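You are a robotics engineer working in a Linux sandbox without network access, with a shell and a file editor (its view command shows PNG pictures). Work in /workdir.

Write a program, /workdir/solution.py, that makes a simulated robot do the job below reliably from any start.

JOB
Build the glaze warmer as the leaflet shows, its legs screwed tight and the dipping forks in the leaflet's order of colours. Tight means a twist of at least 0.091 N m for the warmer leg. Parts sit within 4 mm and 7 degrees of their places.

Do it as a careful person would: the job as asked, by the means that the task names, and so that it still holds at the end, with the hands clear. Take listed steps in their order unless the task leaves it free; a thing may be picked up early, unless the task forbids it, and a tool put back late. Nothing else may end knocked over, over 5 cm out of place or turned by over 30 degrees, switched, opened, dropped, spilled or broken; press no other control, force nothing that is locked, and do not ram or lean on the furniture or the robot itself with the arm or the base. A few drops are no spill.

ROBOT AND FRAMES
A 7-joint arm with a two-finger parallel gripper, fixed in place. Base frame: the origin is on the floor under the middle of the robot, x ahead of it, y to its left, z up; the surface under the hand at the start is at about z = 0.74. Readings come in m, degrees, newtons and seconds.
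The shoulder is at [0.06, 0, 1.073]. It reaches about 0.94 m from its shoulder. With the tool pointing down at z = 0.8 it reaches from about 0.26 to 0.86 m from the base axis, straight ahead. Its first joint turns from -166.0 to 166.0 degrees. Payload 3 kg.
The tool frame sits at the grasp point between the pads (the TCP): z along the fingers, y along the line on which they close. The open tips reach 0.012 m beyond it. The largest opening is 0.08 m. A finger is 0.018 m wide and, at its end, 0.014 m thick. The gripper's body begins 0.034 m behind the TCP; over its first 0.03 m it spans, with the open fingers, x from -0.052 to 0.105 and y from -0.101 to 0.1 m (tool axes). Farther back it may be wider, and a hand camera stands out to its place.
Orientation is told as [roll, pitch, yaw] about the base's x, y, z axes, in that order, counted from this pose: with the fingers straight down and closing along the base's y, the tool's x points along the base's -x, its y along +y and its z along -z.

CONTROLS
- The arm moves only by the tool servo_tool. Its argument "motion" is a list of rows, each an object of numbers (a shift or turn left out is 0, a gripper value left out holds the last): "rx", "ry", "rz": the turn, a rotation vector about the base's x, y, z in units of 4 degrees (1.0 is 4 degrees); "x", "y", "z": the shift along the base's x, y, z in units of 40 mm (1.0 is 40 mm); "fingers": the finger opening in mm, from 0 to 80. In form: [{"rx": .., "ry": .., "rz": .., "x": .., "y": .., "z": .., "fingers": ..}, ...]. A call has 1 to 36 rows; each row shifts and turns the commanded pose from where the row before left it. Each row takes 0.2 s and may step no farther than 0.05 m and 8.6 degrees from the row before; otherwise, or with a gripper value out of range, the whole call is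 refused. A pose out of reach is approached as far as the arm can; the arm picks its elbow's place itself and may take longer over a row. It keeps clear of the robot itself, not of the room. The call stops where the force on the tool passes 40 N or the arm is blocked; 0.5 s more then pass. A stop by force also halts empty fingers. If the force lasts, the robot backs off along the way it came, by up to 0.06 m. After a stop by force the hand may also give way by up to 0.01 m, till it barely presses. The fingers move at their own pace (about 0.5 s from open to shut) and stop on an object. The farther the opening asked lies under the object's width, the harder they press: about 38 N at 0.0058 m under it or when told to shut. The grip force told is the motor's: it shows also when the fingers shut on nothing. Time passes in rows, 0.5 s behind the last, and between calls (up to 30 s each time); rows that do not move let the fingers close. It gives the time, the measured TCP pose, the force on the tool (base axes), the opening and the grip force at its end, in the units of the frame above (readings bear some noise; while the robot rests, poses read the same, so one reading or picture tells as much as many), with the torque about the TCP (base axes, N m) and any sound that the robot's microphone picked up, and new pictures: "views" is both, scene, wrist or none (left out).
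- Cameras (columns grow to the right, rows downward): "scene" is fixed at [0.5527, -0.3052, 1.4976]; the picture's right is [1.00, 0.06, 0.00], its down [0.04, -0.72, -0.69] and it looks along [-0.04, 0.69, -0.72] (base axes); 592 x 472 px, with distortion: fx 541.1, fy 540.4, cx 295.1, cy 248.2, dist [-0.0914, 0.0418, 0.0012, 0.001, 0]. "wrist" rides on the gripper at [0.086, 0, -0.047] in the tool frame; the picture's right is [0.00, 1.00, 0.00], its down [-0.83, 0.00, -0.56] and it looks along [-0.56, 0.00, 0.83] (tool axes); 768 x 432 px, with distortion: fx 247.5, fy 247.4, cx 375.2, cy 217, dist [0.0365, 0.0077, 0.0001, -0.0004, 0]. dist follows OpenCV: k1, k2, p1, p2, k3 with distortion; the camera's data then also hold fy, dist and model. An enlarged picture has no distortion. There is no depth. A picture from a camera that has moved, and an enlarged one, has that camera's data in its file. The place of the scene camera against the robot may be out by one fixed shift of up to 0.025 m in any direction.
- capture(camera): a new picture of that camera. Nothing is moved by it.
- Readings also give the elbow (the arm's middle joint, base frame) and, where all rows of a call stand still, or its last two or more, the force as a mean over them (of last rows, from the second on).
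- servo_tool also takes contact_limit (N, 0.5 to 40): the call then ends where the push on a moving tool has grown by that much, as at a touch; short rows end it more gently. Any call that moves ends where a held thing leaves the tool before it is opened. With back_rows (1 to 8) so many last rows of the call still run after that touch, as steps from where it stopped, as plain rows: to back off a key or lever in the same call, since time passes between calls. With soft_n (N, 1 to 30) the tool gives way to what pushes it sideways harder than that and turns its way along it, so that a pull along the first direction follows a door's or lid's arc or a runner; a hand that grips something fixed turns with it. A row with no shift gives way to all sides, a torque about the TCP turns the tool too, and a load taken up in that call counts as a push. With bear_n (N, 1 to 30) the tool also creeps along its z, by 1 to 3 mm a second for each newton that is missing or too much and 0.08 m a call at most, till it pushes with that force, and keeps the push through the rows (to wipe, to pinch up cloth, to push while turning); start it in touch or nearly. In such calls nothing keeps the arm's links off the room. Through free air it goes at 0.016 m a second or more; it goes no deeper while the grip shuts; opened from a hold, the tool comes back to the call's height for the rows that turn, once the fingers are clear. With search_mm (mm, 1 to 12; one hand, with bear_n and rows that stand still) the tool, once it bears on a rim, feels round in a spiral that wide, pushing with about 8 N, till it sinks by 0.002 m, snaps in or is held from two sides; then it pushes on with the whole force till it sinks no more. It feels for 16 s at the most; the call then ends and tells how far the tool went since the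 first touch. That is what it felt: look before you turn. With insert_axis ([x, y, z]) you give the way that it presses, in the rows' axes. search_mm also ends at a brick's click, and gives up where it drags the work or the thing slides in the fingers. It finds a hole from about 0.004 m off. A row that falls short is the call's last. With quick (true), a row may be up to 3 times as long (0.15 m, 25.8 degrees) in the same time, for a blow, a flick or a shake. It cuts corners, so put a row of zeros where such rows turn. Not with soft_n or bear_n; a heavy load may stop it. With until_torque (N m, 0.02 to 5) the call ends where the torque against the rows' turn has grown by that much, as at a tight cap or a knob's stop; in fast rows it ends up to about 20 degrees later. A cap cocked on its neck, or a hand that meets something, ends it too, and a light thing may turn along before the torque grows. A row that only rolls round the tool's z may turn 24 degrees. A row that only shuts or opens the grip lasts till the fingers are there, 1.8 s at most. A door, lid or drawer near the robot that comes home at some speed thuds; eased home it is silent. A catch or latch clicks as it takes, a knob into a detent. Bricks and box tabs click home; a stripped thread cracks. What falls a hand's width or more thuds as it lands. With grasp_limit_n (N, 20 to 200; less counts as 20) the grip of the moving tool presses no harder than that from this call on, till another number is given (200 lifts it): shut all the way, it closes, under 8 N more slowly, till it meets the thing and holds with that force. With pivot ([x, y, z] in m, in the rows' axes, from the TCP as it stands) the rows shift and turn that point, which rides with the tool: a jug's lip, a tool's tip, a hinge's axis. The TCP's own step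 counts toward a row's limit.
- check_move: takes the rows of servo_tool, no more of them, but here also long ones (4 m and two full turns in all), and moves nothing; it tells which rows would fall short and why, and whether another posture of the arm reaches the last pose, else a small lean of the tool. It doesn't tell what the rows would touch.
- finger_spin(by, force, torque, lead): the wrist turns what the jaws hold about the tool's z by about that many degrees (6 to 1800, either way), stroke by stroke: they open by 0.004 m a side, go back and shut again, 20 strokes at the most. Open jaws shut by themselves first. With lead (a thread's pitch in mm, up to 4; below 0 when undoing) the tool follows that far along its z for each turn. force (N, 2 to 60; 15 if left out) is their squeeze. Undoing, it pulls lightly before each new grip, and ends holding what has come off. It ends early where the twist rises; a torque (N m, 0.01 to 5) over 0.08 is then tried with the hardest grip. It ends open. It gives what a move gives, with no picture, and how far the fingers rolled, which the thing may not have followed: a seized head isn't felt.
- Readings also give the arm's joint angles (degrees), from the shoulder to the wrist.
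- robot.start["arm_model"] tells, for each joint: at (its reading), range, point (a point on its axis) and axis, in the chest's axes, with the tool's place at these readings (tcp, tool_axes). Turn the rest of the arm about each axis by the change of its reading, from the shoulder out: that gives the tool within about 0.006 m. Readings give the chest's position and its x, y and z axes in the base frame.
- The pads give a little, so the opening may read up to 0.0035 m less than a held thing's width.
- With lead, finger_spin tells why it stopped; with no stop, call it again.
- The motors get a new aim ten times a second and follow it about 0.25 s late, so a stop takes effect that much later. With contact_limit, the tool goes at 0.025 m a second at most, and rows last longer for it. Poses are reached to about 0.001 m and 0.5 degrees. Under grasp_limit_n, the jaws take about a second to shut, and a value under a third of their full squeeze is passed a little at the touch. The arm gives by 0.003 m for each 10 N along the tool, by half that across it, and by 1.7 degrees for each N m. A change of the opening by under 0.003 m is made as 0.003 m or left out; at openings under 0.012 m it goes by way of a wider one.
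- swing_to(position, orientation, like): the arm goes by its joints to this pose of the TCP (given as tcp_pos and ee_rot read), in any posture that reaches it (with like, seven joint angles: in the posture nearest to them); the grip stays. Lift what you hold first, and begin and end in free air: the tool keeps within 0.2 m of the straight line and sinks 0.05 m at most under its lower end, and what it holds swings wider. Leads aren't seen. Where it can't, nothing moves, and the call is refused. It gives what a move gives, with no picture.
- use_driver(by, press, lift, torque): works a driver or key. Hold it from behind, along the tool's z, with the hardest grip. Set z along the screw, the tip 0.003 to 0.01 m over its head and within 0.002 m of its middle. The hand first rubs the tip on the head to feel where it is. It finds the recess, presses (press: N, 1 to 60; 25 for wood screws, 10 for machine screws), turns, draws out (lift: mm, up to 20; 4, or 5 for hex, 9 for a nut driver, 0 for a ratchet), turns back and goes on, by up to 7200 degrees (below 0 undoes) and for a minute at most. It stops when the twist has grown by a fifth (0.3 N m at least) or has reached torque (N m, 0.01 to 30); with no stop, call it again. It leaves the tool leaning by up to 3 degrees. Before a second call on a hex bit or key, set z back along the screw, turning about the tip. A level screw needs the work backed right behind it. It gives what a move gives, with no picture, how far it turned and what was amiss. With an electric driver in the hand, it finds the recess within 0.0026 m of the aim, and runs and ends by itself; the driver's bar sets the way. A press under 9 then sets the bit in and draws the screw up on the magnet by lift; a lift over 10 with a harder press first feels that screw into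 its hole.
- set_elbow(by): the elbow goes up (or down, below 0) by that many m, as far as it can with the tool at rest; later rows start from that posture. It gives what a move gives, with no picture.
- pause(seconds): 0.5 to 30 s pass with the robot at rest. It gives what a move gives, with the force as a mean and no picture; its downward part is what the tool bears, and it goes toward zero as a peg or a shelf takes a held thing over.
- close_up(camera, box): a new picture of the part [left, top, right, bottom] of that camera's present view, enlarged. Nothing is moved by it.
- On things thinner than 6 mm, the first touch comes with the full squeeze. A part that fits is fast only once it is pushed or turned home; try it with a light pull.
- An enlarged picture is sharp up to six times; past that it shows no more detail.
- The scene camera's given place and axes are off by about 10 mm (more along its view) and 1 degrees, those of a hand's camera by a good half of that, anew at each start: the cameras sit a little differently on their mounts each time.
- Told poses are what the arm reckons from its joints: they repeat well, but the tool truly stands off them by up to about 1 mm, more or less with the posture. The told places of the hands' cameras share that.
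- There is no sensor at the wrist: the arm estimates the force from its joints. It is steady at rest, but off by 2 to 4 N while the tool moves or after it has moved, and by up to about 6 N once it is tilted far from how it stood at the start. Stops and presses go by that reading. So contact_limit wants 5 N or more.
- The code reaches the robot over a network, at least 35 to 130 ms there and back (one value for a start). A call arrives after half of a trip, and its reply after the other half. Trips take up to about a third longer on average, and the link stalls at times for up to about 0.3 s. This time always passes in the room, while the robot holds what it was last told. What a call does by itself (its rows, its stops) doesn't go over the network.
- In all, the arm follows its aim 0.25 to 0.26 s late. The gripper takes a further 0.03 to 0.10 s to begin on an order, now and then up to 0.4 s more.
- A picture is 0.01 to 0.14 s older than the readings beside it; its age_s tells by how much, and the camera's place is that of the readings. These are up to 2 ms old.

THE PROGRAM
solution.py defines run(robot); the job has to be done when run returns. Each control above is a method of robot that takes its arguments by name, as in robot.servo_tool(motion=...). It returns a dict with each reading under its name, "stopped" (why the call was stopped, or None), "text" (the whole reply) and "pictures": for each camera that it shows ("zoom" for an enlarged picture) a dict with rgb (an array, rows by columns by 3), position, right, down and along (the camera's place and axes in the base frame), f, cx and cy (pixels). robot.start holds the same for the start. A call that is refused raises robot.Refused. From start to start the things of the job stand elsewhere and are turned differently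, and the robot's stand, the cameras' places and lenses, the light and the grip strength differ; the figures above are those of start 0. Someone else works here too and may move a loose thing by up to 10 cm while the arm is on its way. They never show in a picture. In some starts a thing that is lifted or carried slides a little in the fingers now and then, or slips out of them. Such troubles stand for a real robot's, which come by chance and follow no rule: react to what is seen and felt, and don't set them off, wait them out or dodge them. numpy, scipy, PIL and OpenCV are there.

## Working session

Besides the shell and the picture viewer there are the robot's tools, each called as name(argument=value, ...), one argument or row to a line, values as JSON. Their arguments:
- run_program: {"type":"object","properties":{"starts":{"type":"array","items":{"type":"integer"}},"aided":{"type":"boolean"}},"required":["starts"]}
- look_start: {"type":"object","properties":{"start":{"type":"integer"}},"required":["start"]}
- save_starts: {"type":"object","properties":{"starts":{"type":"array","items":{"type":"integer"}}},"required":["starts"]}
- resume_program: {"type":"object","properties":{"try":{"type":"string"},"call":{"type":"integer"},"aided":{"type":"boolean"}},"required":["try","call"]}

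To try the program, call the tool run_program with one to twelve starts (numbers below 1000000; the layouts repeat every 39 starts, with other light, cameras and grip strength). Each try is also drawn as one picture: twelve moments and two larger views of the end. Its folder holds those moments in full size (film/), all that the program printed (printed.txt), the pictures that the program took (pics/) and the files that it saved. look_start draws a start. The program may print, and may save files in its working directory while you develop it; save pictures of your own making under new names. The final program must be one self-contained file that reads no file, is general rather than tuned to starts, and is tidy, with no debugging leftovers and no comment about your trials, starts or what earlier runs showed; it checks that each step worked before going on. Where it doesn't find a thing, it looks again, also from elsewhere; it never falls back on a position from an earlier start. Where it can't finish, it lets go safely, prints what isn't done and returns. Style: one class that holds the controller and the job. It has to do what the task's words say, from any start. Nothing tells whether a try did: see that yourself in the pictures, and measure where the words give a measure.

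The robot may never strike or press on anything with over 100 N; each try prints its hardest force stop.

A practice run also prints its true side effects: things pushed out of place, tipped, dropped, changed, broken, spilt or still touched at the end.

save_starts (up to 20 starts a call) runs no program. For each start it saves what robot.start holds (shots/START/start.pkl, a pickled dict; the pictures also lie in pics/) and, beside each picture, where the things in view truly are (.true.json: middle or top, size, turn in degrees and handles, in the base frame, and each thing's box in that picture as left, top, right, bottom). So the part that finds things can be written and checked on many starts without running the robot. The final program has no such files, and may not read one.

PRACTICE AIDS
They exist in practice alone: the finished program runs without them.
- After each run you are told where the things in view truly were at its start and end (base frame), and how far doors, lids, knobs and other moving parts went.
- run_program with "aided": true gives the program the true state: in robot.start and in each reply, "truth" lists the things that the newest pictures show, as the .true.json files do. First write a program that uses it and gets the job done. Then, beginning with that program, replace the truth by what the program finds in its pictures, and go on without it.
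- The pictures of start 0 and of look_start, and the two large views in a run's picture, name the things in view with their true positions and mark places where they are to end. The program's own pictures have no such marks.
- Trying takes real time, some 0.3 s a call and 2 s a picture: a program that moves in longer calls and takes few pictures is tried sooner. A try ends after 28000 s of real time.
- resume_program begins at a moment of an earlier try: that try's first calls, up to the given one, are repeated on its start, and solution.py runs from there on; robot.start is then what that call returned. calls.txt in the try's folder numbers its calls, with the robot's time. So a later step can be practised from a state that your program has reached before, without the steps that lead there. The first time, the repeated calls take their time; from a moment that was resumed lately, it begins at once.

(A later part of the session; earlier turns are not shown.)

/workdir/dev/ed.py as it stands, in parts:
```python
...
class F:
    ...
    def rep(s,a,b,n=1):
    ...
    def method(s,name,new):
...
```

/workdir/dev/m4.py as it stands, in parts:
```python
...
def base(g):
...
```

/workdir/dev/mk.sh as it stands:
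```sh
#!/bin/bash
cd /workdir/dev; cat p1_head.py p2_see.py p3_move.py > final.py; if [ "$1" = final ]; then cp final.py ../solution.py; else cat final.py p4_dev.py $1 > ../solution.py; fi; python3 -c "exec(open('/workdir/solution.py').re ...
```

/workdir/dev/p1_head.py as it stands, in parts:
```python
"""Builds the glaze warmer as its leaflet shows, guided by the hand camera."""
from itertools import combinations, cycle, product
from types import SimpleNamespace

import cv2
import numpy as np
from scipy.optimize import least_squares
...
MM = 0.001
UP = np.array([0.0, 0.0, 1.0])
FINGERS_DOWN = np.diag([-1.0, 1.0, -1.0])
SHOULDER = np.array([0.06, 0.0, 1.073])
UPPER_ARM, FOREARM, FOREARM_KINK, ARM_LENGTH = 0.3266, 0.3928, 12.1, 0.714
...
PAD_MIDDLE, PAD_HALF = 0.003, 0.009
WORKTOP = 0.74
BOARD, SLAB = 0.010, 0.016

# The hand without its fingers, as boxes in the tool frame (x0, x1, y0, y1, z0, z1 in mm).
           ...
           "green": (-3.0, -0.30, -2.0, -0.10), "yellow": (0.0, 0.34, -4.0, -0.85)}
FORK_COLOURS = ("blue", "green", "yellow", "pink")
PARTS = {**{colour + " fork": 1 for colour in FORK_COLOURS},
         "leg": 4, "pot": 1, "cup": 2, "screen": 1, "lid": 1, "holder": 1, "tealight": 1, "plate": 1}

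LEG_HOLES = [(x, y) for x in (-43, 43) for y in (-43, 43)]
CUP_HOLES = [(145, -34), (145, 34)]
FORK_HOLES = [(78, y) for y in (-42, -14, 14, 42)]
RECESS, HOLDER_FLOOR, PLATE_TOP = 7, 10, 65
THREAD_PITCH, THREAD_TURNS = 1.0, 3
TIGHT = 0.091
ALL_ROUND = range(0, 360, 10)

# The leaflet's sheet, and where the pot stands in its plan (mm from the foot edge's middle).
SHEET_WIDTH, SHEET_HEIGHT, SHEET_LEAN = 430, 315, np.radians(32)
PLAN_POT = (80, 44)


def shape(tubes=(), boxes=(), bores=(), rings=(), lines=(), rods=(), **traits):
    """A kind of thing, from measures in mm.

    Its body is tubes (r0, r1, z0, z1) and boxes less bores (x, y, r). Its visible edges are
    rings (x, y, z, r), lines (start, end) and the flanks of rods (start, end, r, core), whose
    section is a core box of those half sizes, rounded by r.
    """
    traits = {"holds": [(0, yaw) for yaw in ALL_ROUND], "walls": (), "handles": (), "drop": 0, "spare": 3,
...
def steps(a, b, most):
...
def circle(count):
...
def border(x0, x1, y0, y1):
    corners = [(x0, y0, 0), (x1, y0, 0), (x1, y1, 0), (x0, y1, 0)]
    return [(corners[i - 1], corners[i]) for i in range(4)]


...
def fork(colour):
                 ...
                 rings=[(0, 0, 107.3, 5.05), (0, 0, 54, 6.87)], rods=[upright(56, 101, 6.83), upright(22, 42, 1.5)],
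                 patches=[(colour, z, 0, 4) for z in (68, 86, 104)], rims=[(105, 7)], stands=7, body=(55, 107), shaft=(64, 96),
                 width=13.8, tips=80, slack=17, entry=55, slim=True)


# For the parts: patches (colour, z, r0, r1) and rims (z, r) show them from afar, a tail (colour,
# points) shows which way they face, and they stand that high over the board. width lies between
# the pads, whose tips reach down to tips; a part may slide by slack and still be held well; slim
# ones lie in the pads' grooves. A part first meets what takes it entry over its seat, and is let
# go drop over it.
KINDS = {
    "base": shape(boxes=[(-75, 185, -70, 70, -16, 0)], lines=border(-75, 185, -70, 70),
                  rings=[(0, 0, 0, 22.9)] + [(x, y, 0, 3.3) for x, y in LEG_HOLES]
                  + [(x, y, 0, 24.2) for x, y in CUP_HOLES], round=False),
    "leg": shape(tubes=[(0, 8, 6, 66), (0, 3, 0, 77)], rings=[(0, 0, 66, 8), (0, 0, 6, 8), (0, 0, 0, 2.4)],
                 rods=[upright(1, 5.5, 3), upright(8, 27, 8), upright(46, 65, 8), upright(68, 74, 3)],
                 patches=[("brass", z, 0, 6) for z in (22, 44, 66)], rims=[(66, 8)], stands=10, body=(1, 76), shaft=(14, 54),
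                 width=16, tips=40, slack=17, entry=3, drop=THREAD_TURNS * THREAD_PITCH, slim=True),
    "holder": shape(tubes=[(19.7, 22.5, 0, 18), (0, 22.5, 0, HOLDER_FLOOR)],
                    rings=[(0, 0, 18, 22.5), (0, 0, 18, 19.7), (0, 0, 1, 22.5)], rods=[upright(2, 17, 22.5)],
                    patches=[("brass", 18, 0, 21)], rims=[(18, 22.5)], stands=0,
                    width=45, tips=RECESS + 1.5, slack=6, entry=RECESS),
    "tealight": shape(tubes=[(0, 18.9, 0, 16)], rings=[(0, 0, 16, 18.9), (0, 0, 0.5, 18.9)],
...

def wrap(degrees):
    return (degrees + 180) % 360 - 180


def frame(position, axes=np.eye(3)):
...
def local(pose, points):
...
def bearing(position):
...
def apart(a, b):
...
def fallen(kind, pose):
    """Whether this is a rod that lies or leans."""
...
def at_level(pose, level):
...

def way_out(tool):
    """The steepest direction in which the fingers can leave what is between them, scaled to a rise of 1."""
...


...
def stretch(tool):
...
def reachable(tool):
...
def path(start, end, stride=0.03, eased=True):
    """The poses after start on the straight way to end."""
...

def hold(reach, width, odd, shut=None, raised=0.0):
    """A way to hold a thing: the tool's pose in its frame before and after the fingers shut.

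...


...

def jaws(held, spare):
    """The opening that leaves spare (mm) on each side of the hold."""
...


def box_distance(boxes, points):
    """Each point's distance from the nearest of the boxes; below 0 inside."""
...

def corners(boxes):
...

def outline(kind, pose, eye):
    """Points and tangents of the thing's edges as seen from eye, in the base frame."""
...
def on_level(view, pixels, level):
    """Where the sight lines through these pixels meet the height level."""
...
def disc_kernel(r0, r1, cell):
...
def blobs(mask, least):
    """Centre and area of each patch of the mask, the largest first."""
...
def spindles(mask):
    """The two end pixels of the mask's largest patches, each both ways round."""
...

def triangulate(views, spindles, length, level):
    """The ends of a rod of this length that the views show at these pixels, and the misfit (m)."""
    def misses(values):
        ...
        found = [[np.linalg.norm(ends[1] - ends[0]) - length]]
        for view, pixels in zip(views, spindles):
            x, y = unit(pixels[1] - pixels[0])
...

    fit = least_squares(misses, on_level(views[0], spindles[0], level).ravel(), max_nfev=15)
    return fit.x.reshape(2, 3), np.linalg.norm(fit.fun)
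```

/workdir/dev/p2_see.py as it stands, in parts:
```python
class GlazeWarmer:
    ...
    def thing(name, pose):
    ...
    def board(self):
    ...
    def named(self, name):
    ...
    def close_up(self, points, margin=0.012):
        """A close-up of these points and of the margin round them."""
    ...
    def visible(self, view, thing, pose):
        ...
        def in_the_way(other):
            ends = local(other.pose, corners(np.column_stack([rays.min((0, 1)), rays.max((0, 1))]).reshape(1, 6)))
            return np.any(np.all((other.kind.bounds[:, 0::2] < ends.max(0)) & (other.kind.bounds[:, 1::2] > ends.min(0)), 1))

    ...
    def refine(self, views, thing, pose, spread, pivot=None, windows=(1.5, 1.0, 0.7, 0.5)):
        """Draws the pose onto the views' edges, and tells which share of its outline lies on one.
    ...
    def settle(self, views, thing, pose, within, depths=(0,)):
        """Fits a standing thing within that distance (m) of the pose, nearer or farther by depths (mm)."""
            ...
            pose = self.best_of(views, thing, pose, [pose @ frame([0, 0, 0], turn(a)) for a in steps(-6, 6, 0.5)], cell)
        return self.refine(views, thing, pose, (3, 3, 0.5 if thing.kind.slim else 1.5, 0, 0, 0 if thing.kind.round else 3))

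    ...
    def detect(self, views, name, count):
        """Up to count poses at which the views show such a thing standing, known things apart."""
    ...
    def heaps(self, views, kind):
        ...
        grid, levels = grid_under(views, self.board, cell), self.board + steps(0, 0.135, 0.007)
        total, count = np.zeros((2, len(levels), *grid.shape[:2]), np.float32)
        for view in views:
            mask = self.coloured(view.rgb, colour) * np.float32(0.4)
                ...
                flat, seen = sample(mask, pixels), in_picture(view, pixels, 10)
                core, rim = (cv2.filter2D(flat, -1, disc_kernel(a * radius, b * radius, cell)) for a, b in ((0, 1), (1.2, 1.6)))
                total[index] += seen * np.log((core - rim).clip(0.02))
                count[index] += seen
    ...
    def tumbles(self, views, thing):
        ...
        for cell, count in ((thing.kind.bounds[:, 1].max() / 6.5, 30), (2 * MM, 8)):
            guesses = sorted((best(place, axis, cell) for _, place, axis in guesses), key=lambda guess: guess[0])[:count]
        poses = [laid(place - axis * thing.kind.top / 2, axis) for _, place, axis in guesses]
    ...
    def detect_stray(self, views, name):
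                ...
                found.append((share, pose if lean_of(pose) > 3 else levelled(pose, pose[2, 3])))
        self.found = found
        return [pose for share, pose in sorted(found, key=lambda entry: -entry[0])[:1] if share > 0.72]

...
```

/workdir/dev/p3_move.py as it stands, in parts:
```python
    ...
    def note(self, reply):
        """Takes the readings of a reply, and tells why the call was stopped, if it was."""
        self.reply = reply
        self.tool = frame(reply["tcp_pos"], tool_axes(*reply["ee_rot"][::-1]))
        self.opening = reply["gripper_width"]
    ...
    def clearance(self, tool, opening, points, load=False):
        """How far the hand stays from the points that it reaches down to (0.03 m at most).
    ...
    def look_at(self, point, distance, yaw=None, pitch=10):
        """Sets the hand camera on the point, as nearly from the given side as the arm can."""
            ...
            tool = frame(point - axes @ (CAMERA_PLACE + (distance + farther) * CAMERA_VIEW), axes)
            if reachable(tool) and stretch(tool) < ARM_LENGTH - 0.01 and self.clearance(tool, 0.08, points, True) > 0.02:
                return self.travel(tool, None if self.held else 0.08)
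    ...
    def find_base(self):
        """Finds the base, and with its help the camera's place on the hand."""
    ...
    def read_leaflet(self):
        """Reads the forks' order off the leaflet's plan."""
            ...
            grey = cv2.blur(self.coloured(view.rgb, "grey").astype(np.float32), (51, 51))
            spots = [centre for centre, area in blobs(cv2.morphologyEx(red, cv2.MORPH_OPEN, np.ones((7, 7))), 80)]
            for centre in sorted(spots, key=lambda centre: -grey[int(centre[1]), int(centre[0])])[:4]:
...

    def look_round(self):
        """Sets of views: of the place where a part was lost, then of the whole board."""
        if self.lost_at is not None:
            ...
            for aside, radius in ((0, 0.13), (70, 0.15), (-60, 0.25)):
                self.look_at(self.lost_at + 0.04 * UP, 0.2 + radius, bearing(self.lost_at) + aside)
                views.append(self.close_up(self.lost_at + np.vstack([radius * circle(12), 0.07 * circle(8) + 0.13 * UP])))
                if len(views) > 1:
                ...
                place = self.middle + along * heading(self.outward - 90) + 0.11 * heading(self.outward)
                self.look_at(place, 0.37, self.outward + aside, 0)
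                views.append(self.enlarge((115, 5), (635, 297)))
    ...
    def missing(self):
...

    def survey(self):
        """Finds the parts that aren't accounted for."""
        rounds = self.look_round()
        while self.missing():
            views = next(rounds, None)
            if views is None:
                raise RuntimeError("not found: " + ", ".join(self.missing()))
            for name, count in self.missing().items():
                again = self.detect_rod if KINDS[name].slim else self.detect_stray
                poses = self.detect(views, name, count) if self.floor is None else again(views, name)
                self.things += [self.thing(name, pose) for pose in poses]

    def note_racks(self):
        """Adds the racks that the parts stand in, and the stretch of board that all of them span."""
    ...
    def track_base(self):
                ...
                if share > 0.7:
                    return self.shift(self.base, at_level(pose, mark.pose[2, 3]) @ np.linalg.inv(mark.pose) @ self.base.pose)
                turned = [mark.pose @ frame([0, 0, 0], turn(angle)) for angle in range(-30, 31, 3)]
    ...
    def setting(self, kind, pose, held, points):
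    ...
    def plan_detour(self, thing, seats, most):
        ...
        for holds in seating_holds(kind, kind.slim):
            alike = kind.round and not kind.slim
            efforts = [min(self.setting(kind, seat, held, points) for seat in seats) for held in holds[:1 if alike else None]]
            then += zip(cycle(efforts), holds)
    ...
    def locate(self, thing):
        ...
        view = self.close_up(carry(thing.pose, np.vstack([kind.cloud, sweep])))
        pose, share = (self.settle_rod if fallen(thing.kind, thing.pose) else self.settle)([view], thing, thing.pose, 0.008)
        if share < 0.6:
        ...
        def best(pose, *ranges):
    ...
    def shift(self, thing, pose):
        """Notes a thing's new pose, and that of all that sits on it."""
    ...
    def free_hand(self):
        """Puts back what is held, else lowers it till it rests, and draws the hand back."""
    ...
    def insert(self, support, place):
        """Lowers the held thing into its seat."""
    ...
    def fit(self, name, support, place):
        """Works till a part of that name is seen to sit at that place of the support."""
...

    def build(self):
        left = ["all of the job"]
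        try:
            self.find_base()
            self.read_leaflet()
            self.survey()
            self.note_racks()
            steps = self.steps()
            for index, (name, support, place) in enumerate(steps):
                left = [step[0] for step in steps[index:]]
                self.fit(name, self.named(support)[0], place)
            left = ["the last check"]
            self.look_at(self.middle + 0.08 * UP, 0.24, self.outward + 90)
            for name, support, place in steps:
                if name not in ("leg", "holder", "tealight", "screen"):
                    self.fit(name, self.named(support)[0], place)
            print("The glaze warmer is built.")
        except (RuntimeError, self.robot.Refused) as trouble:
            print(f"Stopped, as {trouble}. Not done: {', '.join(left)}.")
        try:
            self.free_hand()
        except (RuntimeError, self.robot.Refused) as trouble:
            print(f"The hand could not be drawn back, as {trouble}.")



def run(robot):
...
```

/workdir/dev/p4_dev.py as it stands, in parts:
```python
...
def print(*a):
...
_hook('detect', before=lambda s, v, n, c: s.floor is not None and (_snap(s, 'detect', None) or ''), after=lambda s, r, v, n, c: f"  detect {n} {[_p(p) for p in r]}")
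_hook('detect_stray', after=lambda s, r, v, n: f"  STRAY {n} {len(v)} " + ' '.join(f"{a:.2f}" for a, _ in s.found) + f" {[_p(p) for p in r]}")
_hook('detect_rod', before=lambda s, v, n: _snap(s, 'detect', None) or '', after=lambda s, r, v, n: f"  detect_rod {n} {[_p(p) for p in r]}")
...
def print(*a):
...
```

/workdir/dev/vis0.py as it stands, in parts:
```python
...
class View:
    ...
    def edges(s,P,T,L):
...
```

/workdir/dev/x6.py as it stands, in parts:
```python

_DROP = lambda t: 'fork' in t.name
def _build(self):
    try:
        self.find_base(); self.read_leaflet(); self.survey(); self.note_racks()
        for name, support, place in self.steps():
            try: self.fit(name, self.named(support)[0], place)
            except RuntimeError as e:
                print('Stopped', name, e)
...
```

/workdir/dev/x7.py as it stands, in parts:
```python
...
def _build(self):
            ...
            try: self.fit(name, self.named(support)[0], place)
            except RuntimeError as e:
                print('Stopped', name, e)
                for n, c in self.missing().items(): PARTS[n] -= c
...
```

View /workdir/dev/t.png

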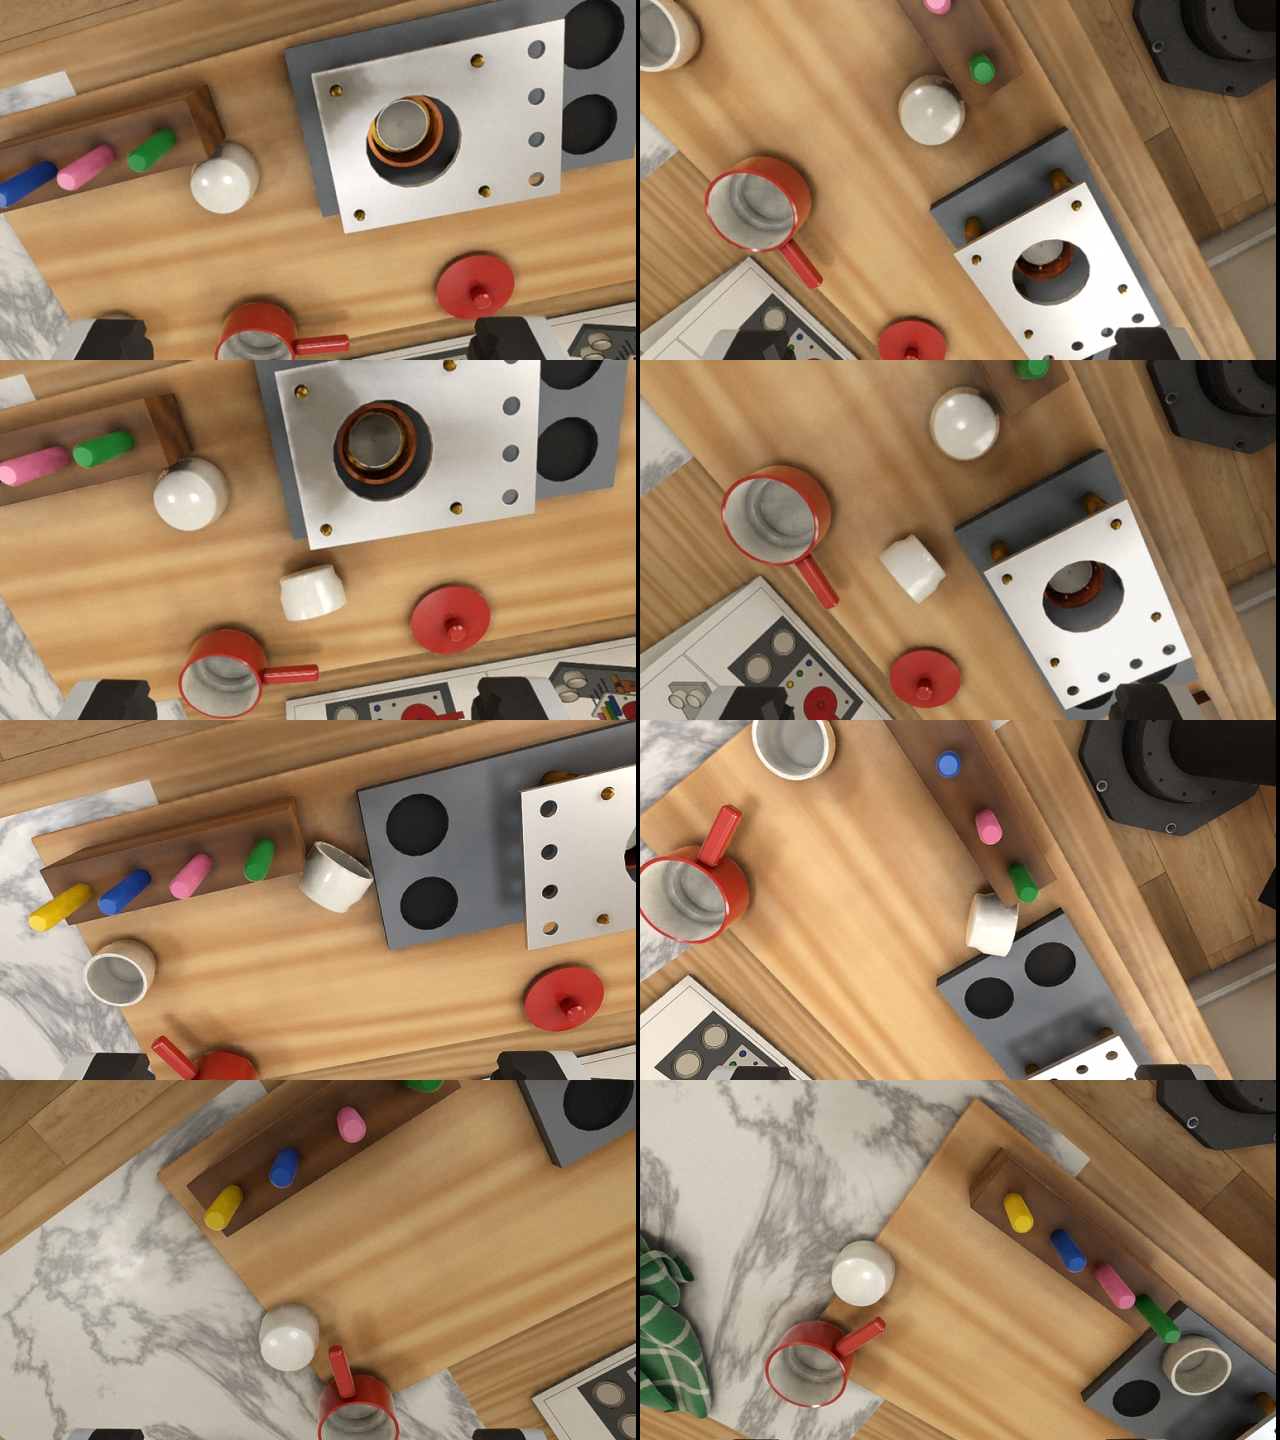

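```bash
cd /workdir/runs; sed -n 305,324p 034_start3/log.txt | cut -c1-260; for f in 031*/log.txt 030*/log.txt 033*/log.txt 028*/log.txt; do grep -B7 "passed its limit" $f | cut -c1-220 | sed "s/^/${f%%/*} /"; done | head -50
```

```text
  settle holder share 0.98 shift [ 0.36  1.29 -0.12]
   #194 t710 servo_tool 1 {} -> [549.9 527.  789.4] [0.1, -0.1, 29.8] F[0.2, -0.3, 1.1] T[-0.02, 0.1, 0.12] w55.1
   #195 t712 servo_tool 5 {'contact_limit': 8} -> [550.  527.  769.5] [0.0, -0.1, 30.3] F[0.4, 0.1, 1.0] T[-0.06, 0.14, -0.1] w55.1
   #196 t713 servo_tool 1 {} -> [549.8 527.  769.5] [0.0, -0.1, 30.3] F[0.9, 0.0, 0.3] T[-0.06, 0.25, -0.09] w44.8
   #197 t715 servo_tool 4 {} -> [550.  527.2 781.7] [0.1, 0.0, 30.3] F[0.2, -0.1, -2.7] T[0.09, 0.11, -0.05] w44.8
   #198 t717 servo_tool 3 {} -> [549.6 526.5 871.2] [0.0, 0.0, 30.3] F[0.0, 0.1, -0.3] T[0.05, 0.18, 0.15] w44.8
   #199 close_up {'camera': 'wrist', 'box': [190, 204, 536, 399]}
  grip share 0.98 [-0.65 -0.65 20.33] axis [ 0.21 -0.04]
  took True
   #200 t720 servo_tool 9 {} -> [494.9 388.4 802.3] [-0.3, 0.2, 45.0] F[-0.9, -0.2, 0.0] T[0.13, 0.05, -0.01] w44.8
   #201 close_up {'camera': 'wrist', 'box': [159, 170, 567, 399]}
  grip share 0.98 [-0.05 -0.61 20.41] axis [ 0.11 -0.08]
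  support base n 42 share 1.00 shift [-0.24 -0.4   0.21] dyaw -0.03; held-seat [ 0.57  0.35 23.21] lean 0.24
  goal [494.33 388.05 779.09]
   #202 t722 servo_tool 4 {'contact_limit': 7} -> [494.5 388.2 789. ] [-0.2, 0.3, 44.9] F[0.2, -0.5, -0.3] T[0.11, 0.15, 0.08] w44.8
   #203 t724 servo_tool 8 {'contact_limit': 7} -> [494.1 388.2 778.5] [-0.1, 0.2, 45.0] F[-0.9, -0.3, 3.1] T[0.18, 0.27, 0.01] w44.8
   #204 t725 servo_tool 1 {} -> [494.3 388.  778.5] [-0.1, 0.2, 45.0] F[0.3, -0.2, 0.9] T[-0.12, -0.01, 0.01] w50.7 STOP stopped in row 1: the force on the tool passed its limit at 40 N (the readings are from after the stop); the commanded pose is now the meas
   #205 t726 servo_tool 1 {} -> [494.4 388.1 778.5] [-0.1, 0.2, 45.0] F[0.2, -0.3, 0.9] T[-0.14, 0.05, 0.03] w50.7
   #206 t727 servo_tool 2 {} -> [494.4 387.9 816.4] [-0.1, 0.2, 44.9] F[-0.2, -0.5, 0.5] T[-0.12, 0.18, -0.14] w50.7
   #207 close_up {'camera': 'wrist', 'box': [238, 169, 492, 312]}
031_start103    #155 t601 servo_tool 10 {} -> [377.7 418.5 802.2] [0.2, -0.2, 46.1] F[-0.5, 0.4, 1.2] T[-0.08, 0.15, -0.12] w44.8
031_start103    #156 close_up {'camera': 'wrist', 'box': [171, 175, 559, 394]}
031_start103   grip share 0.98 [ 0.02 -0.8  19.87] axis [0.15 0.18]
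031_start103   support base n 45 share 1.00 shift [ 0.   -1.76 -0.02] dyaw 0.04; held-seat [ 1.08  1.77 23.2 ] lean 0.35
031_start103   goal [376.62 416.73 779.  ]
031_start103    #157 t603 servo_tool 4 {'contact_limit': 7} -> [376. 417. 789.] [0.2, -0.1, 46.1] F[0.9, 0.3, -0.4] T[0.0, 0.18, -0.11] w44.8
031_start103    #158 t606 servo_tool 9 {'contact_limit': 7} -> [377.1 417.3 778.8] [0.0, -0.1, 46.1] F[-0.2, 1.8, 2.3] T[-0.1, 0.06, 0.01] w44.8
031_start103    #159 t606 servo_tool 1 {} -> [376.9 417.4 778.8] [-0.1, 0.0, 45.8] F[-1.0, 0.1, 3.8] T[-0.23, 0.13, -0.03] w51.7 STOP stopped in row 1: the force on the tool passed its limit at 40 N (the readings are from after the s
033_start8    #187 t645 servo_tool 11 {} -> [418.  387.5 801.5] [-0.2, -0.2, 47.5] F[2.0, -1.5, -0.7] T[0.03, 0.23, 0.08] w44.0
033_start8    #188 close_up {'camera': 'wrist', 'box': [180, 193, 538, 395]}
033_start8   grip share 0.98 [-0.84 -2.07 20.47] axis [-0.14 -0.11]
033_start8   support base n 41 share 1.00 shift [0.11 0.24 0.45] dyaw -0.01; held-seat [-0.22 -0.35 23.06] lean 0.11
033_start8   goal [418.22 387.85 778.44]
033_start8    #189 t647 servo_tool 4 {'contact_limit': 7} -> [419.  388.6 788.1] [-0.2, -0.1, 47.4] F[0.0, -0.7, 0.5] T[0.18, 0.06, 0.29] w44.0
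033_start8    #190 t649 servo_tool 8 {'contact_limit': 7} -> [418.2 388.  778.1] [0.0, -0.1, 47.5] F[0.4, -0.8, 3.3] T[0.27, 0.12, 0.06] w44.0
033_start8    #191 t650 servo_tool 1 {} -> [418.1 387.8 778.6] [0.0, -0.1, 47.5] F[0.2, -0.5, 0.8] T[0.04, 0.1, 0.19] w51.0 STOP stopped in row 1: the force on the tool passed its limit at 40 N (the readings are from after the stop
```

```bash
cd /workdir/dev; python3 -m pyflakes final.py 2>&1 | head; python3 -m pycodestyle --max-line-length=120 final.py 2>&1 | head -3; awk 'length>120{print FILENAME": "FNR": "length}' p1_head.py p2_see.py p3_move.py; python3 - <<'EOF'
import re,ast
s=open('/workdir/dev/final.py').read(); t=ast.parse(s)
names=[n.name for n in ast.walk(t) if isinstance(n,ast.FunctionDef)]+[x.id for n in t.body if isinstance(n,ast.Assign) for tg in n.targets for x in ast.walk(tg) if isinstance(x,ast.Name)]
print([n for n in names if len(re.findall(r'\b'+n+r'\b',s))<2])
top={n.name for n in t.body if isinstance(n,ast.FunctionDef)}
for f in ast.walk(t):
    if isinstance(f,ast.FunctionDef):
        sh={x.id for x in ast.walk(f) if isinstance(x,ast.Name) and isinstance(x.ctx,ast.Store)}|{a.arg for a in f.args.args}
        if sh&top: print(f.name,sh&top)
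        used={x.id for x in ast.walk(f) if isinstance(x,ast.Name) and isinstance(x.ctx,ast.Load)}
        un=sh-used-{'_','self'}
        if un: print(' unused',f.name,un)
print([a for a in set(re.findall(r'self\.(\w+)',s)) if len(re.findall(r'\b'+a+r'\b',s))<2])
print(len(re.findall(r'self\.reply',s)))
EOF
```

```text
python3.13: No module named pyflakes
python3.13: No module named pycodestyle
p1_head.py: 116: 127
p1_head.py: 131: 125
p2_see.py: 78: 125
p2_see.py: 178: 123
p2_see.py: 346: 128
p2_see.py: 364: 121
p3_move.py: 101: 121
p3_move.py: 170: 122
p3_move.py: 223: 125
p3_move.py: 274: 126
p3_move.py: 302: 124
['run', '__init__']
border {'corners'}
triangulate {'spindles'}
 unused read_leaflet {'area'}
steps {'steps'}
build {'steps'}
[]
1
```

```bash
cd /workdir/dev; cat > /tmp/e.py <<'EOF'
import sys; sys.path.insert(0,'/workdir/dev')
from ed import F
with F('p1_head.py') as f:
    f.rep('''"""Builds the glaze warmer as its leaflet shows, guided by the hand camera."""''',
'''"""Builds the glaze warmer as its leaflet shows, guided by the hand camera.

Each part has a model of its body and its edges. The hand camera is calibrated on the base, the
parts are found by fitting their models to its pictures, and each part is measured before it is
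taken, in the fingers, and in its seat. Poses are 4 x 4 matrices in the robot's base frame.
"""''')
    f.rep('''FINGERS_DOWN = np.diag([-1.0, 1.0, -1.0])
SHOULDER''','''
# The robot and its worktop (m, degrees).
FINGERS_DOWN = np.diag([-1.0, 1.0, -1.0])
SHOULDER''')
    f.rep('''WORKTOP = 0.74
BOARD, SLAB = 0.010, 0.016
''','''WORKTOP = 0.74
''')
    f.rep('''FORK_COLOURS = ("blue", "green", "yellow", "pink")
PARTS = {**{colour + " fork": 1 for colour in FORK_COLOURS},
         "leg": 4, "pot": 1, "cup": 2, "screen": 1, "lid": 1, "holder": 1, "tealight": 1, "plate": 1}

LEG_HOLES''','''FORK_COLOURS = ("blue", "green", "yellow", "pink")

# The kit: its loose parts, the thickness of the work board and of the base (m), and the legs' least twist (N m).
PARTS = {**{colour + " fork": 1 for colour in FORK_COLOURS},
         "leg": 4, "pot": 1, "cup": 2, "screen": 1, "lid": 1, "holder": 1, "tealight": 1, "plate": 1}
BOARD, SLAB = 0.010, 0.016
TIGHT = 0.091

# The kit's measures (mm); places count from the middle of the holder's recess.
LEG_HOLES''')
    f.rep('''THREAD_PITCH, THREAD_TURNS = 1.0, 3
TIGHT = 0.091
ALL_ROUND = range(0, 360, 10)
''','''THREAD_PITCH, THREAD_TURNS = 1.0, 3
''')
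    f.rep('''UP = np.array([0.0, 0.0, 1.0])
''','''UP = np.array([0.0, 0.0, 1.0])
ALL_ROUND = range(0, 360, 10)
''')
    f.rep('''PLAN_POT = (80, 44)


def shape(''','''PLAN_POT = (80, 44)


# ---- The things ----

def shape(''')
    f.rep('''    section is a core box of those half sizes, rounded by r.
    """''','''    section is a core box of those half sizes, rounded by r. The traits of a part:

    patches, rims  coloured zones (colour, z, r0, r1) and circles (z, r) that show it from afar
    tail           the colour and the points that show which way it faces, if it is not round
    stands         its height over the board where it is laid out
    slim           it is a rod, coloured along its body (z0, z1) and to be gripped along its shaft
    holds          the places (y, yaw) at which the pads can span its width
    walls, handles the bearings of its wall and the points (place, width) that can be pinched
    tips, slack    how far down the fingers reach on it, and how far it may slide and still be held well
    spare          how far each finger opens to let it go
    entry, drop    the heights over its seat at which it first meets what takes it, and is let go
    """''')
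    f.rep('''    corners = [(x0, y0, 0), (x1, y0, 0), (x1, y1, 0), (x0, y1, 0)]
    return [(corners[i - 1], corners[i]) for i in range(4)]''','''    ends = [(x0, y0, 0), (x1, y0, 0), (x1, y1, 0), (x0, y1, 0)]
    return [(ends[i - 1], ends[i]) for i in range(4)]''')
    f.rep('''                 patches=[(colour, z, 0, 4) for z in (68, 86, 104)], rims=[(105, 7)], stands=7, body=(55, 107), shaft=(64, 96),
                 width=13.8, tips=80, slack=17, entry=55, slim=True)


# For the parts: patches (colour, z, r0, r1) and rims (z, r) show them from afar, a tail (colour,
# points) shows which way they face, and they stand that high over the board. width lies between
# the pads, whose tips reach down to tips; a part may slide by slack and still be held well; slim
# ones lie in the pads' grooves. A part first meets what takes it entry over its seat, and is let
# go drop over it.
KINDS''','''                 patches=[(colour, z, 0, 4) for z in (68, 86, 104)], rims=[(105, 7)], stands=7,
                 slim=True, body=(55, 107), shaft=(64, 96), width=13.8, tips=80, slack=17, entry=55)


KINDS''')
    f.rep('''rims=[(66, 8)], stands=10, body=(1, 76), shaft=(14, 54),
                 width=16, tips=40, slack=17, entry=3, drop=THREAD_TURNS * THREAD_PITCH, slim=True),''','''rims=[(66, 8)], stands=10,
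                 slim=True, body=(1, 76), shaft=(14, 54), width=16, tips=40, slack=17, entry=3,
                 drop=THREAD_TURNS * THREAD_PITCH),''')
    f.rep("width=45, tips=RECESS + 1.5, slack=6, entry=RECESS)","width=45, tips=RECESS + 2.5, slack=5, entry=RECESS)")
    f.rep('''def wrap(degrees):''','''# ---- Poses ----

def wrap(degrees):''')
    f.rep('''def way_out(tool):''','''# ---- The arm's reach ----

def way_out(tool):''')
    f.rep('''def hold(reach, width''','''# ---- Holds ----

def hold(reach, width''')
    f.rep('''def box_distance(boxes, points):''','''# ---- Room ----

def box_distance(boxes, points):''')
    f.rep('''def outline(kind, pose, eye):''','''# ---- Seeing ----

def outline(kind, pose, eye):''')
    f.rep("def triangulate(views, spindles, length, level):","def triangulate(views, sightings, length, level):")
    f.rep("zip(views, spindles):","zip(views, sightings):")
    f.rep("on_level(views[0], spindles[0], level)","on_level(views[0], sightings[0], level)")
with F('p2_see.py') as f:
    f.rep('''            return np.any(np.all((other.kind.bounds[:, 0::2] < ends.max(0)) & (other.kind.bounds[:, 1::2] > ends.min(0)), 1))''',
'''            low, high = other.kind.bounds[:, 0::2], other.kind.bounds[:, 1::2]
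            return np.any(np.all((low < ends.max(0)) & (high > ends.min(0)), 1))''')
    f.rep('''        return self.refine(views, thing, pose, (3, 3, 0.5 if thing.kind.slim else 1.5, 0, 0, 0 if thing.kind.round else 3))''',
'''        spread = (3, 3, 0.5 if thing.kind.slim else 1.5, 0, 0, 0 if thing.kind.round else 3)
        return self.refine(views, thing, pose, spread)''')
    f.rep('''                core, rim = (cv2.filter2D(flat, -1, disc_kernel(a * radius, b * radius, cell)) for a, b in ((0, 1), (1.2, 1.6)))
                total[index] += seen * np.log((core - rim).clip(0.02))''','''                total[index] += seen * np.log((cv2.filter2D(flat, -1, core) - cv2.filter2D(flat, -1, rim)).clip(0.02))''')
    f.rep('''        total, count = np.zeros((2, len(levels), *grid.shape[:2]), np.float32)
''','''        core, rim = disc_kernel(0, radius, cell), disc_kernel(1.2 * radius, 1.6 * radius, cell)
        total, count = np.zeros((2, len(levels), *grid.shape[:2]), np.float32)
''')
    f.rep('''            guesses = sorted((best(place, axis, cell) for _, place, axis in guesses), key=lambda guess: guess[0])[:count]''',
'''            guesses = [best(place, axis, cell) for _, place, axis in guesses]
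            guesses = sorted(guesses, key=lambda guess: guess[0])[:count]''')
    f.rep("        self.found = found\n","")
with F('p3_move.py') as f:
    f.rep("        self.reply = reply\n","")
    f.rep('''            if reachable(tool) and stretch(tool) < ARM_LENGTH - 0.01 and self.clearance(tool, 0.08, points, True) > 0.02:''',
'''            within_reach = reachable(tool) and stretch(tool) < ARM_LENGTH - 0.01
            if within_reach and self.clearance(tool, 0.08, points, True) > 0.02:''')
    f.rep("spots = [centre for centre, area in blobs(","spots = [centre for centre, _ in blobs(")
    f.rep('''                views.append(self.close_up(self.lost_at + np.vstack([radius * circle(12), 0.07 * circle(8) + 0.13 * UP])))''',
'''                around = np.vstack([radius * circle(12), 0.07 * circle(8) + 0.13 * UP])
                views.append(self.close_up(self.lost_at + around))''')
    f.rep('''                    return self.shift(self.base, at_level(pose, mark.pose[2, 3]) @ np.linalg.inv(mark.pose) @ self.base.pose)''',
'''                    change = at_level(pose, mark.pose[2, 3]) @ np.linalg.inv(mark.pose)
                    return self.shift(self.base, change @ self.base.pose)''')
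    f.rep('''            alike = kind.round and not kind.slim
            efforts = [min(self.setting(kind, seat, held, points) for seat in seats) for held in holds[:1 if alike else None]]''',
'''            distinct = holds[:1] if kind.round and not kind.slim else holds
            efforts = [min(self.setting(kind, seat, held, points) for seat in seats) for held in distinct]''')
    f.rep('''        pose, share = (self.settle_rod if fallen(thing.kind, thing.pose) else self.settle)([view], thing, thing.pose, 0.008)''',
'''        settle = self.settle_rod if fallen(kind, thing.pose) else self.settle
        pose, share = settle([view], thing, thing.pose, 0.008)''')
    f.method('survey','''
    def survey(self):
        """Finds the parts that aren't accounted for."""
        rounds = chain(self.look_round(0), self.look_round(15))
        while self.missing():
            views = next(rounds, None)
            if views is None:
                raise LookupError("these parts were not found: " + ", ".join(self.missing()))
            for name, count in self.missing().items():
                again = self.detect_rod if KINDS[name].slim else self.detect_stray
                poses = self.detect(views, name, count) if self.floor is None else again(views, name)
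                self.things += [self.thing(name, pose) for pose in poses]
''')
    f.rep('''    def look_round(self):
        """Sets of views: of the place where a part was lost, then of the whole board."""''','''    def look_round(self, turned):
        """Sets of views, all turned by that angle: of the place where a part was lost, then of the whole board."""''')
    f.rep("0.2 + radius, bearing(self.lost_at) + aside)","0.2 + radius, bearing(self.lost_at) + aside + turned)")
    f.rep("self.look_at(place, 0.37, self.outward + aside, 0)","self.look_at(place, 0.37, self.outward + aside + turned, 0)")
    f.method('steps','''
    def leaflet_steps(self):
        """The leaflet's steps: each part, what takes it, and its place on that."""
        rack = local(self.base.pose, self.named("leg rack")[0].pose[:3, 3])[:2] / MM
        order = [("leg", "base", x, y, -6) for x, y in sorted(LEG_HOLES, key=lambda hole: -apart(hole, rack))]
        order += [("holder", "base", 0, 0, -RECESS), ("tealight", "holder", 0, 0, HOLDER_FLOOR),
                  ("screen", "holder", 0, 0, RECESS), ("plate", "base", 0, 0, PLATE_TOP)]
        order += [("cup", "base", x, y, -RECESS) for x, y in CUP_HOLES]
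        order += [("pot", "plate", 0, 0, -14), ("lid", "pot", 0, 0, 44)]
        order += [(colour + " fork", "plate", x, y, -55) for colour, (x, y) in zip(self.fork_order, FORK_HOLES)]
        return [(name, support, frame(MM * np.array(place, float))) for name, support, *place in order]
''')
    f.method('build','''
    def build(self):
        """Does the job, and leaves the hand empty and clear whether or not it is finished."""
        left = ["all of the job"]
        try:
            self.find_base()
            self.read_leaflet()
            self.survey()
            self.note_racks()
            order = self.leaflet_steps()
            for index, (name, support, place) in enumerate(order):
                left = [step[0] for step in order[index:]]
                self.fit(name, self.named(support)[0], place)
            left = ["the last check"]
            self.look_at(self.middle + 0.08 * UP, 0.24, self.outward + 90)
            for name, support, place in order:
                if name not in ("leg", "holder", "tealight", "screen"):
                    self.fit(name, self.named(support)[0], place)
            print("The glaze warmer is built.")
        except Exception as trouble:
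            print(f"Stopped, as {trouble}. Not done: {', '.join(left)}.")
        try:
            self.free_hand()
        except Exception as trouble:
            print(f"The hand could not be drawn back, as {trouble}.")
''')
with F('p1_head.py') as f:
    f.rep("from itertools import combinations","from itertools import chain, combinations")
with F('p4_dev.py') as f:
    f.rep(''' + ' '.join(f"{a:.2f}" for a, _ in s.found) + f" {''',''' + f" {''')
with F('x7.py') as f:
    f.rep("self.look_round()","self.look_round(0)"); f.rep("self.steps()","self.leaflet_steps()"); f.rep("except RuntimeError as e:\n                print('Stopped', name","except (RuntimeError, LookupError) as e:\n                print('Stopped', name")
EOF
python3 /tmp/e.py; tail -c 400 p3_move.py | cat -A | tail -12; grep -n "steps()\|look_round" x*.py sim.py | head; ./mk.sh
```

```text
            print("The glaze warmer is built.")$
        except Exception as trouble:$
            print(f"Stopped, as {trouble}. Not done: {', '.join(left)}.")$
        try:$
            self.free_hand()$
        except Exception as trouble:$
            print(f"The hand could not be drawn back, as {trouble}.")$
$
$
$
def run(robot):$
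    GlazeWarmer(robot).build()$
x2.py:22:        rounds = self.look_round(); next(rounds); next(rounds); views = next(rounds)
x6.py:6:        for name, support, place in self.steps():
x7.py:34:        for vs in self.look_round(0):
x7.py:41:        for name, support, place in self.leaflet_steps():
sim.py:35:    for name,sup,place in g.steps():
1752 ../solution.py
```

```bash
cd /workdir/dev; cat > /tmp/e.py <<'EOF'
import sys; sys.path.insert(0,'/workdir/dev')
from ed import F
w='''def way_out(tool):
    """The steepest direction in which the fingers can leave what is between them, scaled to a rise of 1."""
    way = UP - tool[2, 1] * tool[:3, 1]
    return way / max(way[2], 0.1)


'''
with F('p1_head.py') as f:
    f.rep(w,''); f.rep('def jaws(held, spare):',w+'def jaws(held, spare):')
    f.rep("# ---- The arm's reach ----","# ---- The arm's reach and ways ----")
with F('p3_move.py') as f: f.rep("\n\n\n\ndef run","\n\n\ndef run")
with F('x6.py') as f: f.rep("self.steps()","self.leaflet_steps()")
with F('sim.py') as f: f.rep("g.steps()","g.leaflet_steps()")
EOF
python3 /tmp/e.py; ./mk.sh; awk 'length>120{print FILENAME": "FNR": "length}' final.py; grep -n -B3 -A1 "^class" final.py; cat sim.py | head -50
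```

```text
1751 ../solution.py
620-    fit = least_squares(misses, on_level(views[0], sightings[0], level).ravel(), max_nfev=15)
621-    return fit.x.reshape(2, 3), np.linalg.norm(fit.fun)
622-
623:class GlazeWarmer:
624-    """The robot's controller and the job."""
"""offline planning test: python3 sim.py mode first last"""
import sys; sys.path.insert(0,'/workdir/dev')
from lay import *
from multiprocessing import Pool
START=pickle.load(open('/workdir/shots/0/start.pkl','rb'))
class Mock(GlazeWarmer):
    def __init__(s,items,leaf):
        super().__init__(SimpleNamespace(start=START,Refused=KeyError)); s.log=[]
        s.things=[s.thing(n,p) for n,p in items]; s.things.sort(key=lambda t:t.name!='base'); s.base=s.things[0]
        s.things.append(s.thing('leaflet',leaf)); s.fork_order=list(FORK_COLOURS); s.note_racks()
    def survey(s): pass
    def confirm(s,t): pass
    def take(s,t,held,seat):
        p=s.obstacles(but=t); e=s.taking(t.pose,held,p),s.setting(t.kind,seat,held,p)
        s.log.append((t.name,e,slant_of(t.pose@held.reach),'p' if held.width<.005 else 's' if held.odd in (18,30) else '')); s.held,s.hold=t,held; return True
    def insert(s,sup,place): pass
    def let_go(s,t): s.held=None
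    def set_down(s,pose): s.held.pose=pose; s.held=None; s.log[-1]=('~'+s.log[-1][0],)+s.log[-1][1:]
    def screw_tight(s,leg): s.free_sweep(leg,leg.pose); leg.tight=True; leg.pose=leg.seat[0].pose@leg.seat[1]
    def free_hand(s): raise KeyError
def world(mode,k):
    rng=np.random.default_rng(k); i=k%39; B=board_of(i); items=layout(i)
    if mode!='true':
        B=frame([*SHOULDER[:2],.75],turn(rng.choice([-45,-45,-45,-90])+rng.uniform(-3,3)))@frame([rng.uniform(-.065,.146),rng.uniform(.535,.69),0])
        items=[(n,p@frame([0,0,0],turn(rng.uniform(0,360))) if n=='pot' and False else p) for n,p in items]
    leaf=B@frame([rng.uniform(-.127,.115),rng.uniform(.19,.25),-.01],turn(rng.uniform(-10,10),0,90-np.degrees(SHEET_LEAN)))
    if mode=='true':
        for f in glob.glob('/workdir/runs/02[1-8]_*/log.txt'):
            if int(f.split('start')[1].split('/')[0])%39==i:
                m=re.search(r'ORDER.*\] \[(.*)\] yaw (\S+)',open(f).read())
                if m: leaf=frame(np.array(m[1].split(),float)*MM,turn(float(m[2]),0,90-np.degrees(SHEET_LEAN)))
    return Mock([(n,B@p) for n,p in items],leaf),rng
def one(a):
    g,rng=world(*a); t0=time.time(); out='ok'
    for name,sup,place in g.leaflet_steps():
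        try:
            for _ in range(5):
                if g.advance(name,g.named(sup)[0],place): break
            else: raise RuntimeError('loop '+name)
        except RuntimeError as e: out='FAIL '+str(e); break
    hard=' '.join(f"{n}:{e[0]:.0f}+{e[1]:.0f}/{sl:.0f}{w}" for n,e,sl,w in g.log if max(e)>19 or n[0]=='~' or sl>11 or w)
    return f"{a[1]} {out} {time.time()-t0:.0f}s {hard}"
if __name__=='__main__':
    ks=range(int(sys.argv[2]),int(sys.argv[3])) if len(sys.argv)==4 else [int(k) for k in sys.argv[2].split(',')]
    with Pool(2) as p:
        for r in p.imap(one,[(sys.argv[1],k) for k in ks]): print(r,flush=True)
```

```bash
cd /workdir/dev; printf '\n' | cat - p2_see.py > /tmp/p2 && cp /tmp/p2 p2_see.py; ./mk.sh; grep -n -B3 "^class" final.py; time timeout 570 python3 sim.py true 0 39 | cut -c1-170
```

```text
1752 ../solution.py
621-    return fit.x.reshape(2, 3), np.linalg.norm(fit.fun)
622-
623-
624:class GlazeWarmer:
0 ok 5s 
1 ok 4s 
2 ok 4s 
3 ok 5s pot:8+6/15
4 ok 5s 
5 ok 16s ~cup:28+1/20p cup:2+24/5
6 ok 5s pot:9+8/15
7 ok 5s 
8 ok 5s 
9 ok 41s ~tealight:46+12/25 ~pot:27+0/25p
10 ok 5s 
11 ok 12s ~pot:29+0/25p
12 ok 5s screen:10+21/10 pot:11+6/15
13 ok 7s pot:9+7/15
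14 ok 4s 
15 ok 5s 
16 ok 6s 
17 ok 5s 
18 ok 5s 
19 ok 5s 
20 ok 5s 
21 ok 35s ~cup:22+4/10 ~pot:25+0/20p
22 ok 4s pot:8+7/15
23 ok 5s pot:26+9/20
24 ok 5s 
25 ok 5s 
26 ok 5s 
27 ok 24s ~tealight:19+6/15 ~pot:26+0/20p
28 ok 4s 
29 ok 16s ~pot:27+0/20p
30 ok 17s ~cup:28+1/20p
31 ok 5s 
32 ok 11s ~pot:22+0/10p
33 ok 12s screen:8+21/10 ~pot:22+0/15p
34 ok 5s 
35 ok 6s 
36 ok 12s ~pot:25+0/20p
37 ok 12s ~pot:32+0/20p
38 ok 11s ~pot:26+2/20p
real	3m3.058s
user	5m51.528s
sys	0m0.375s
```

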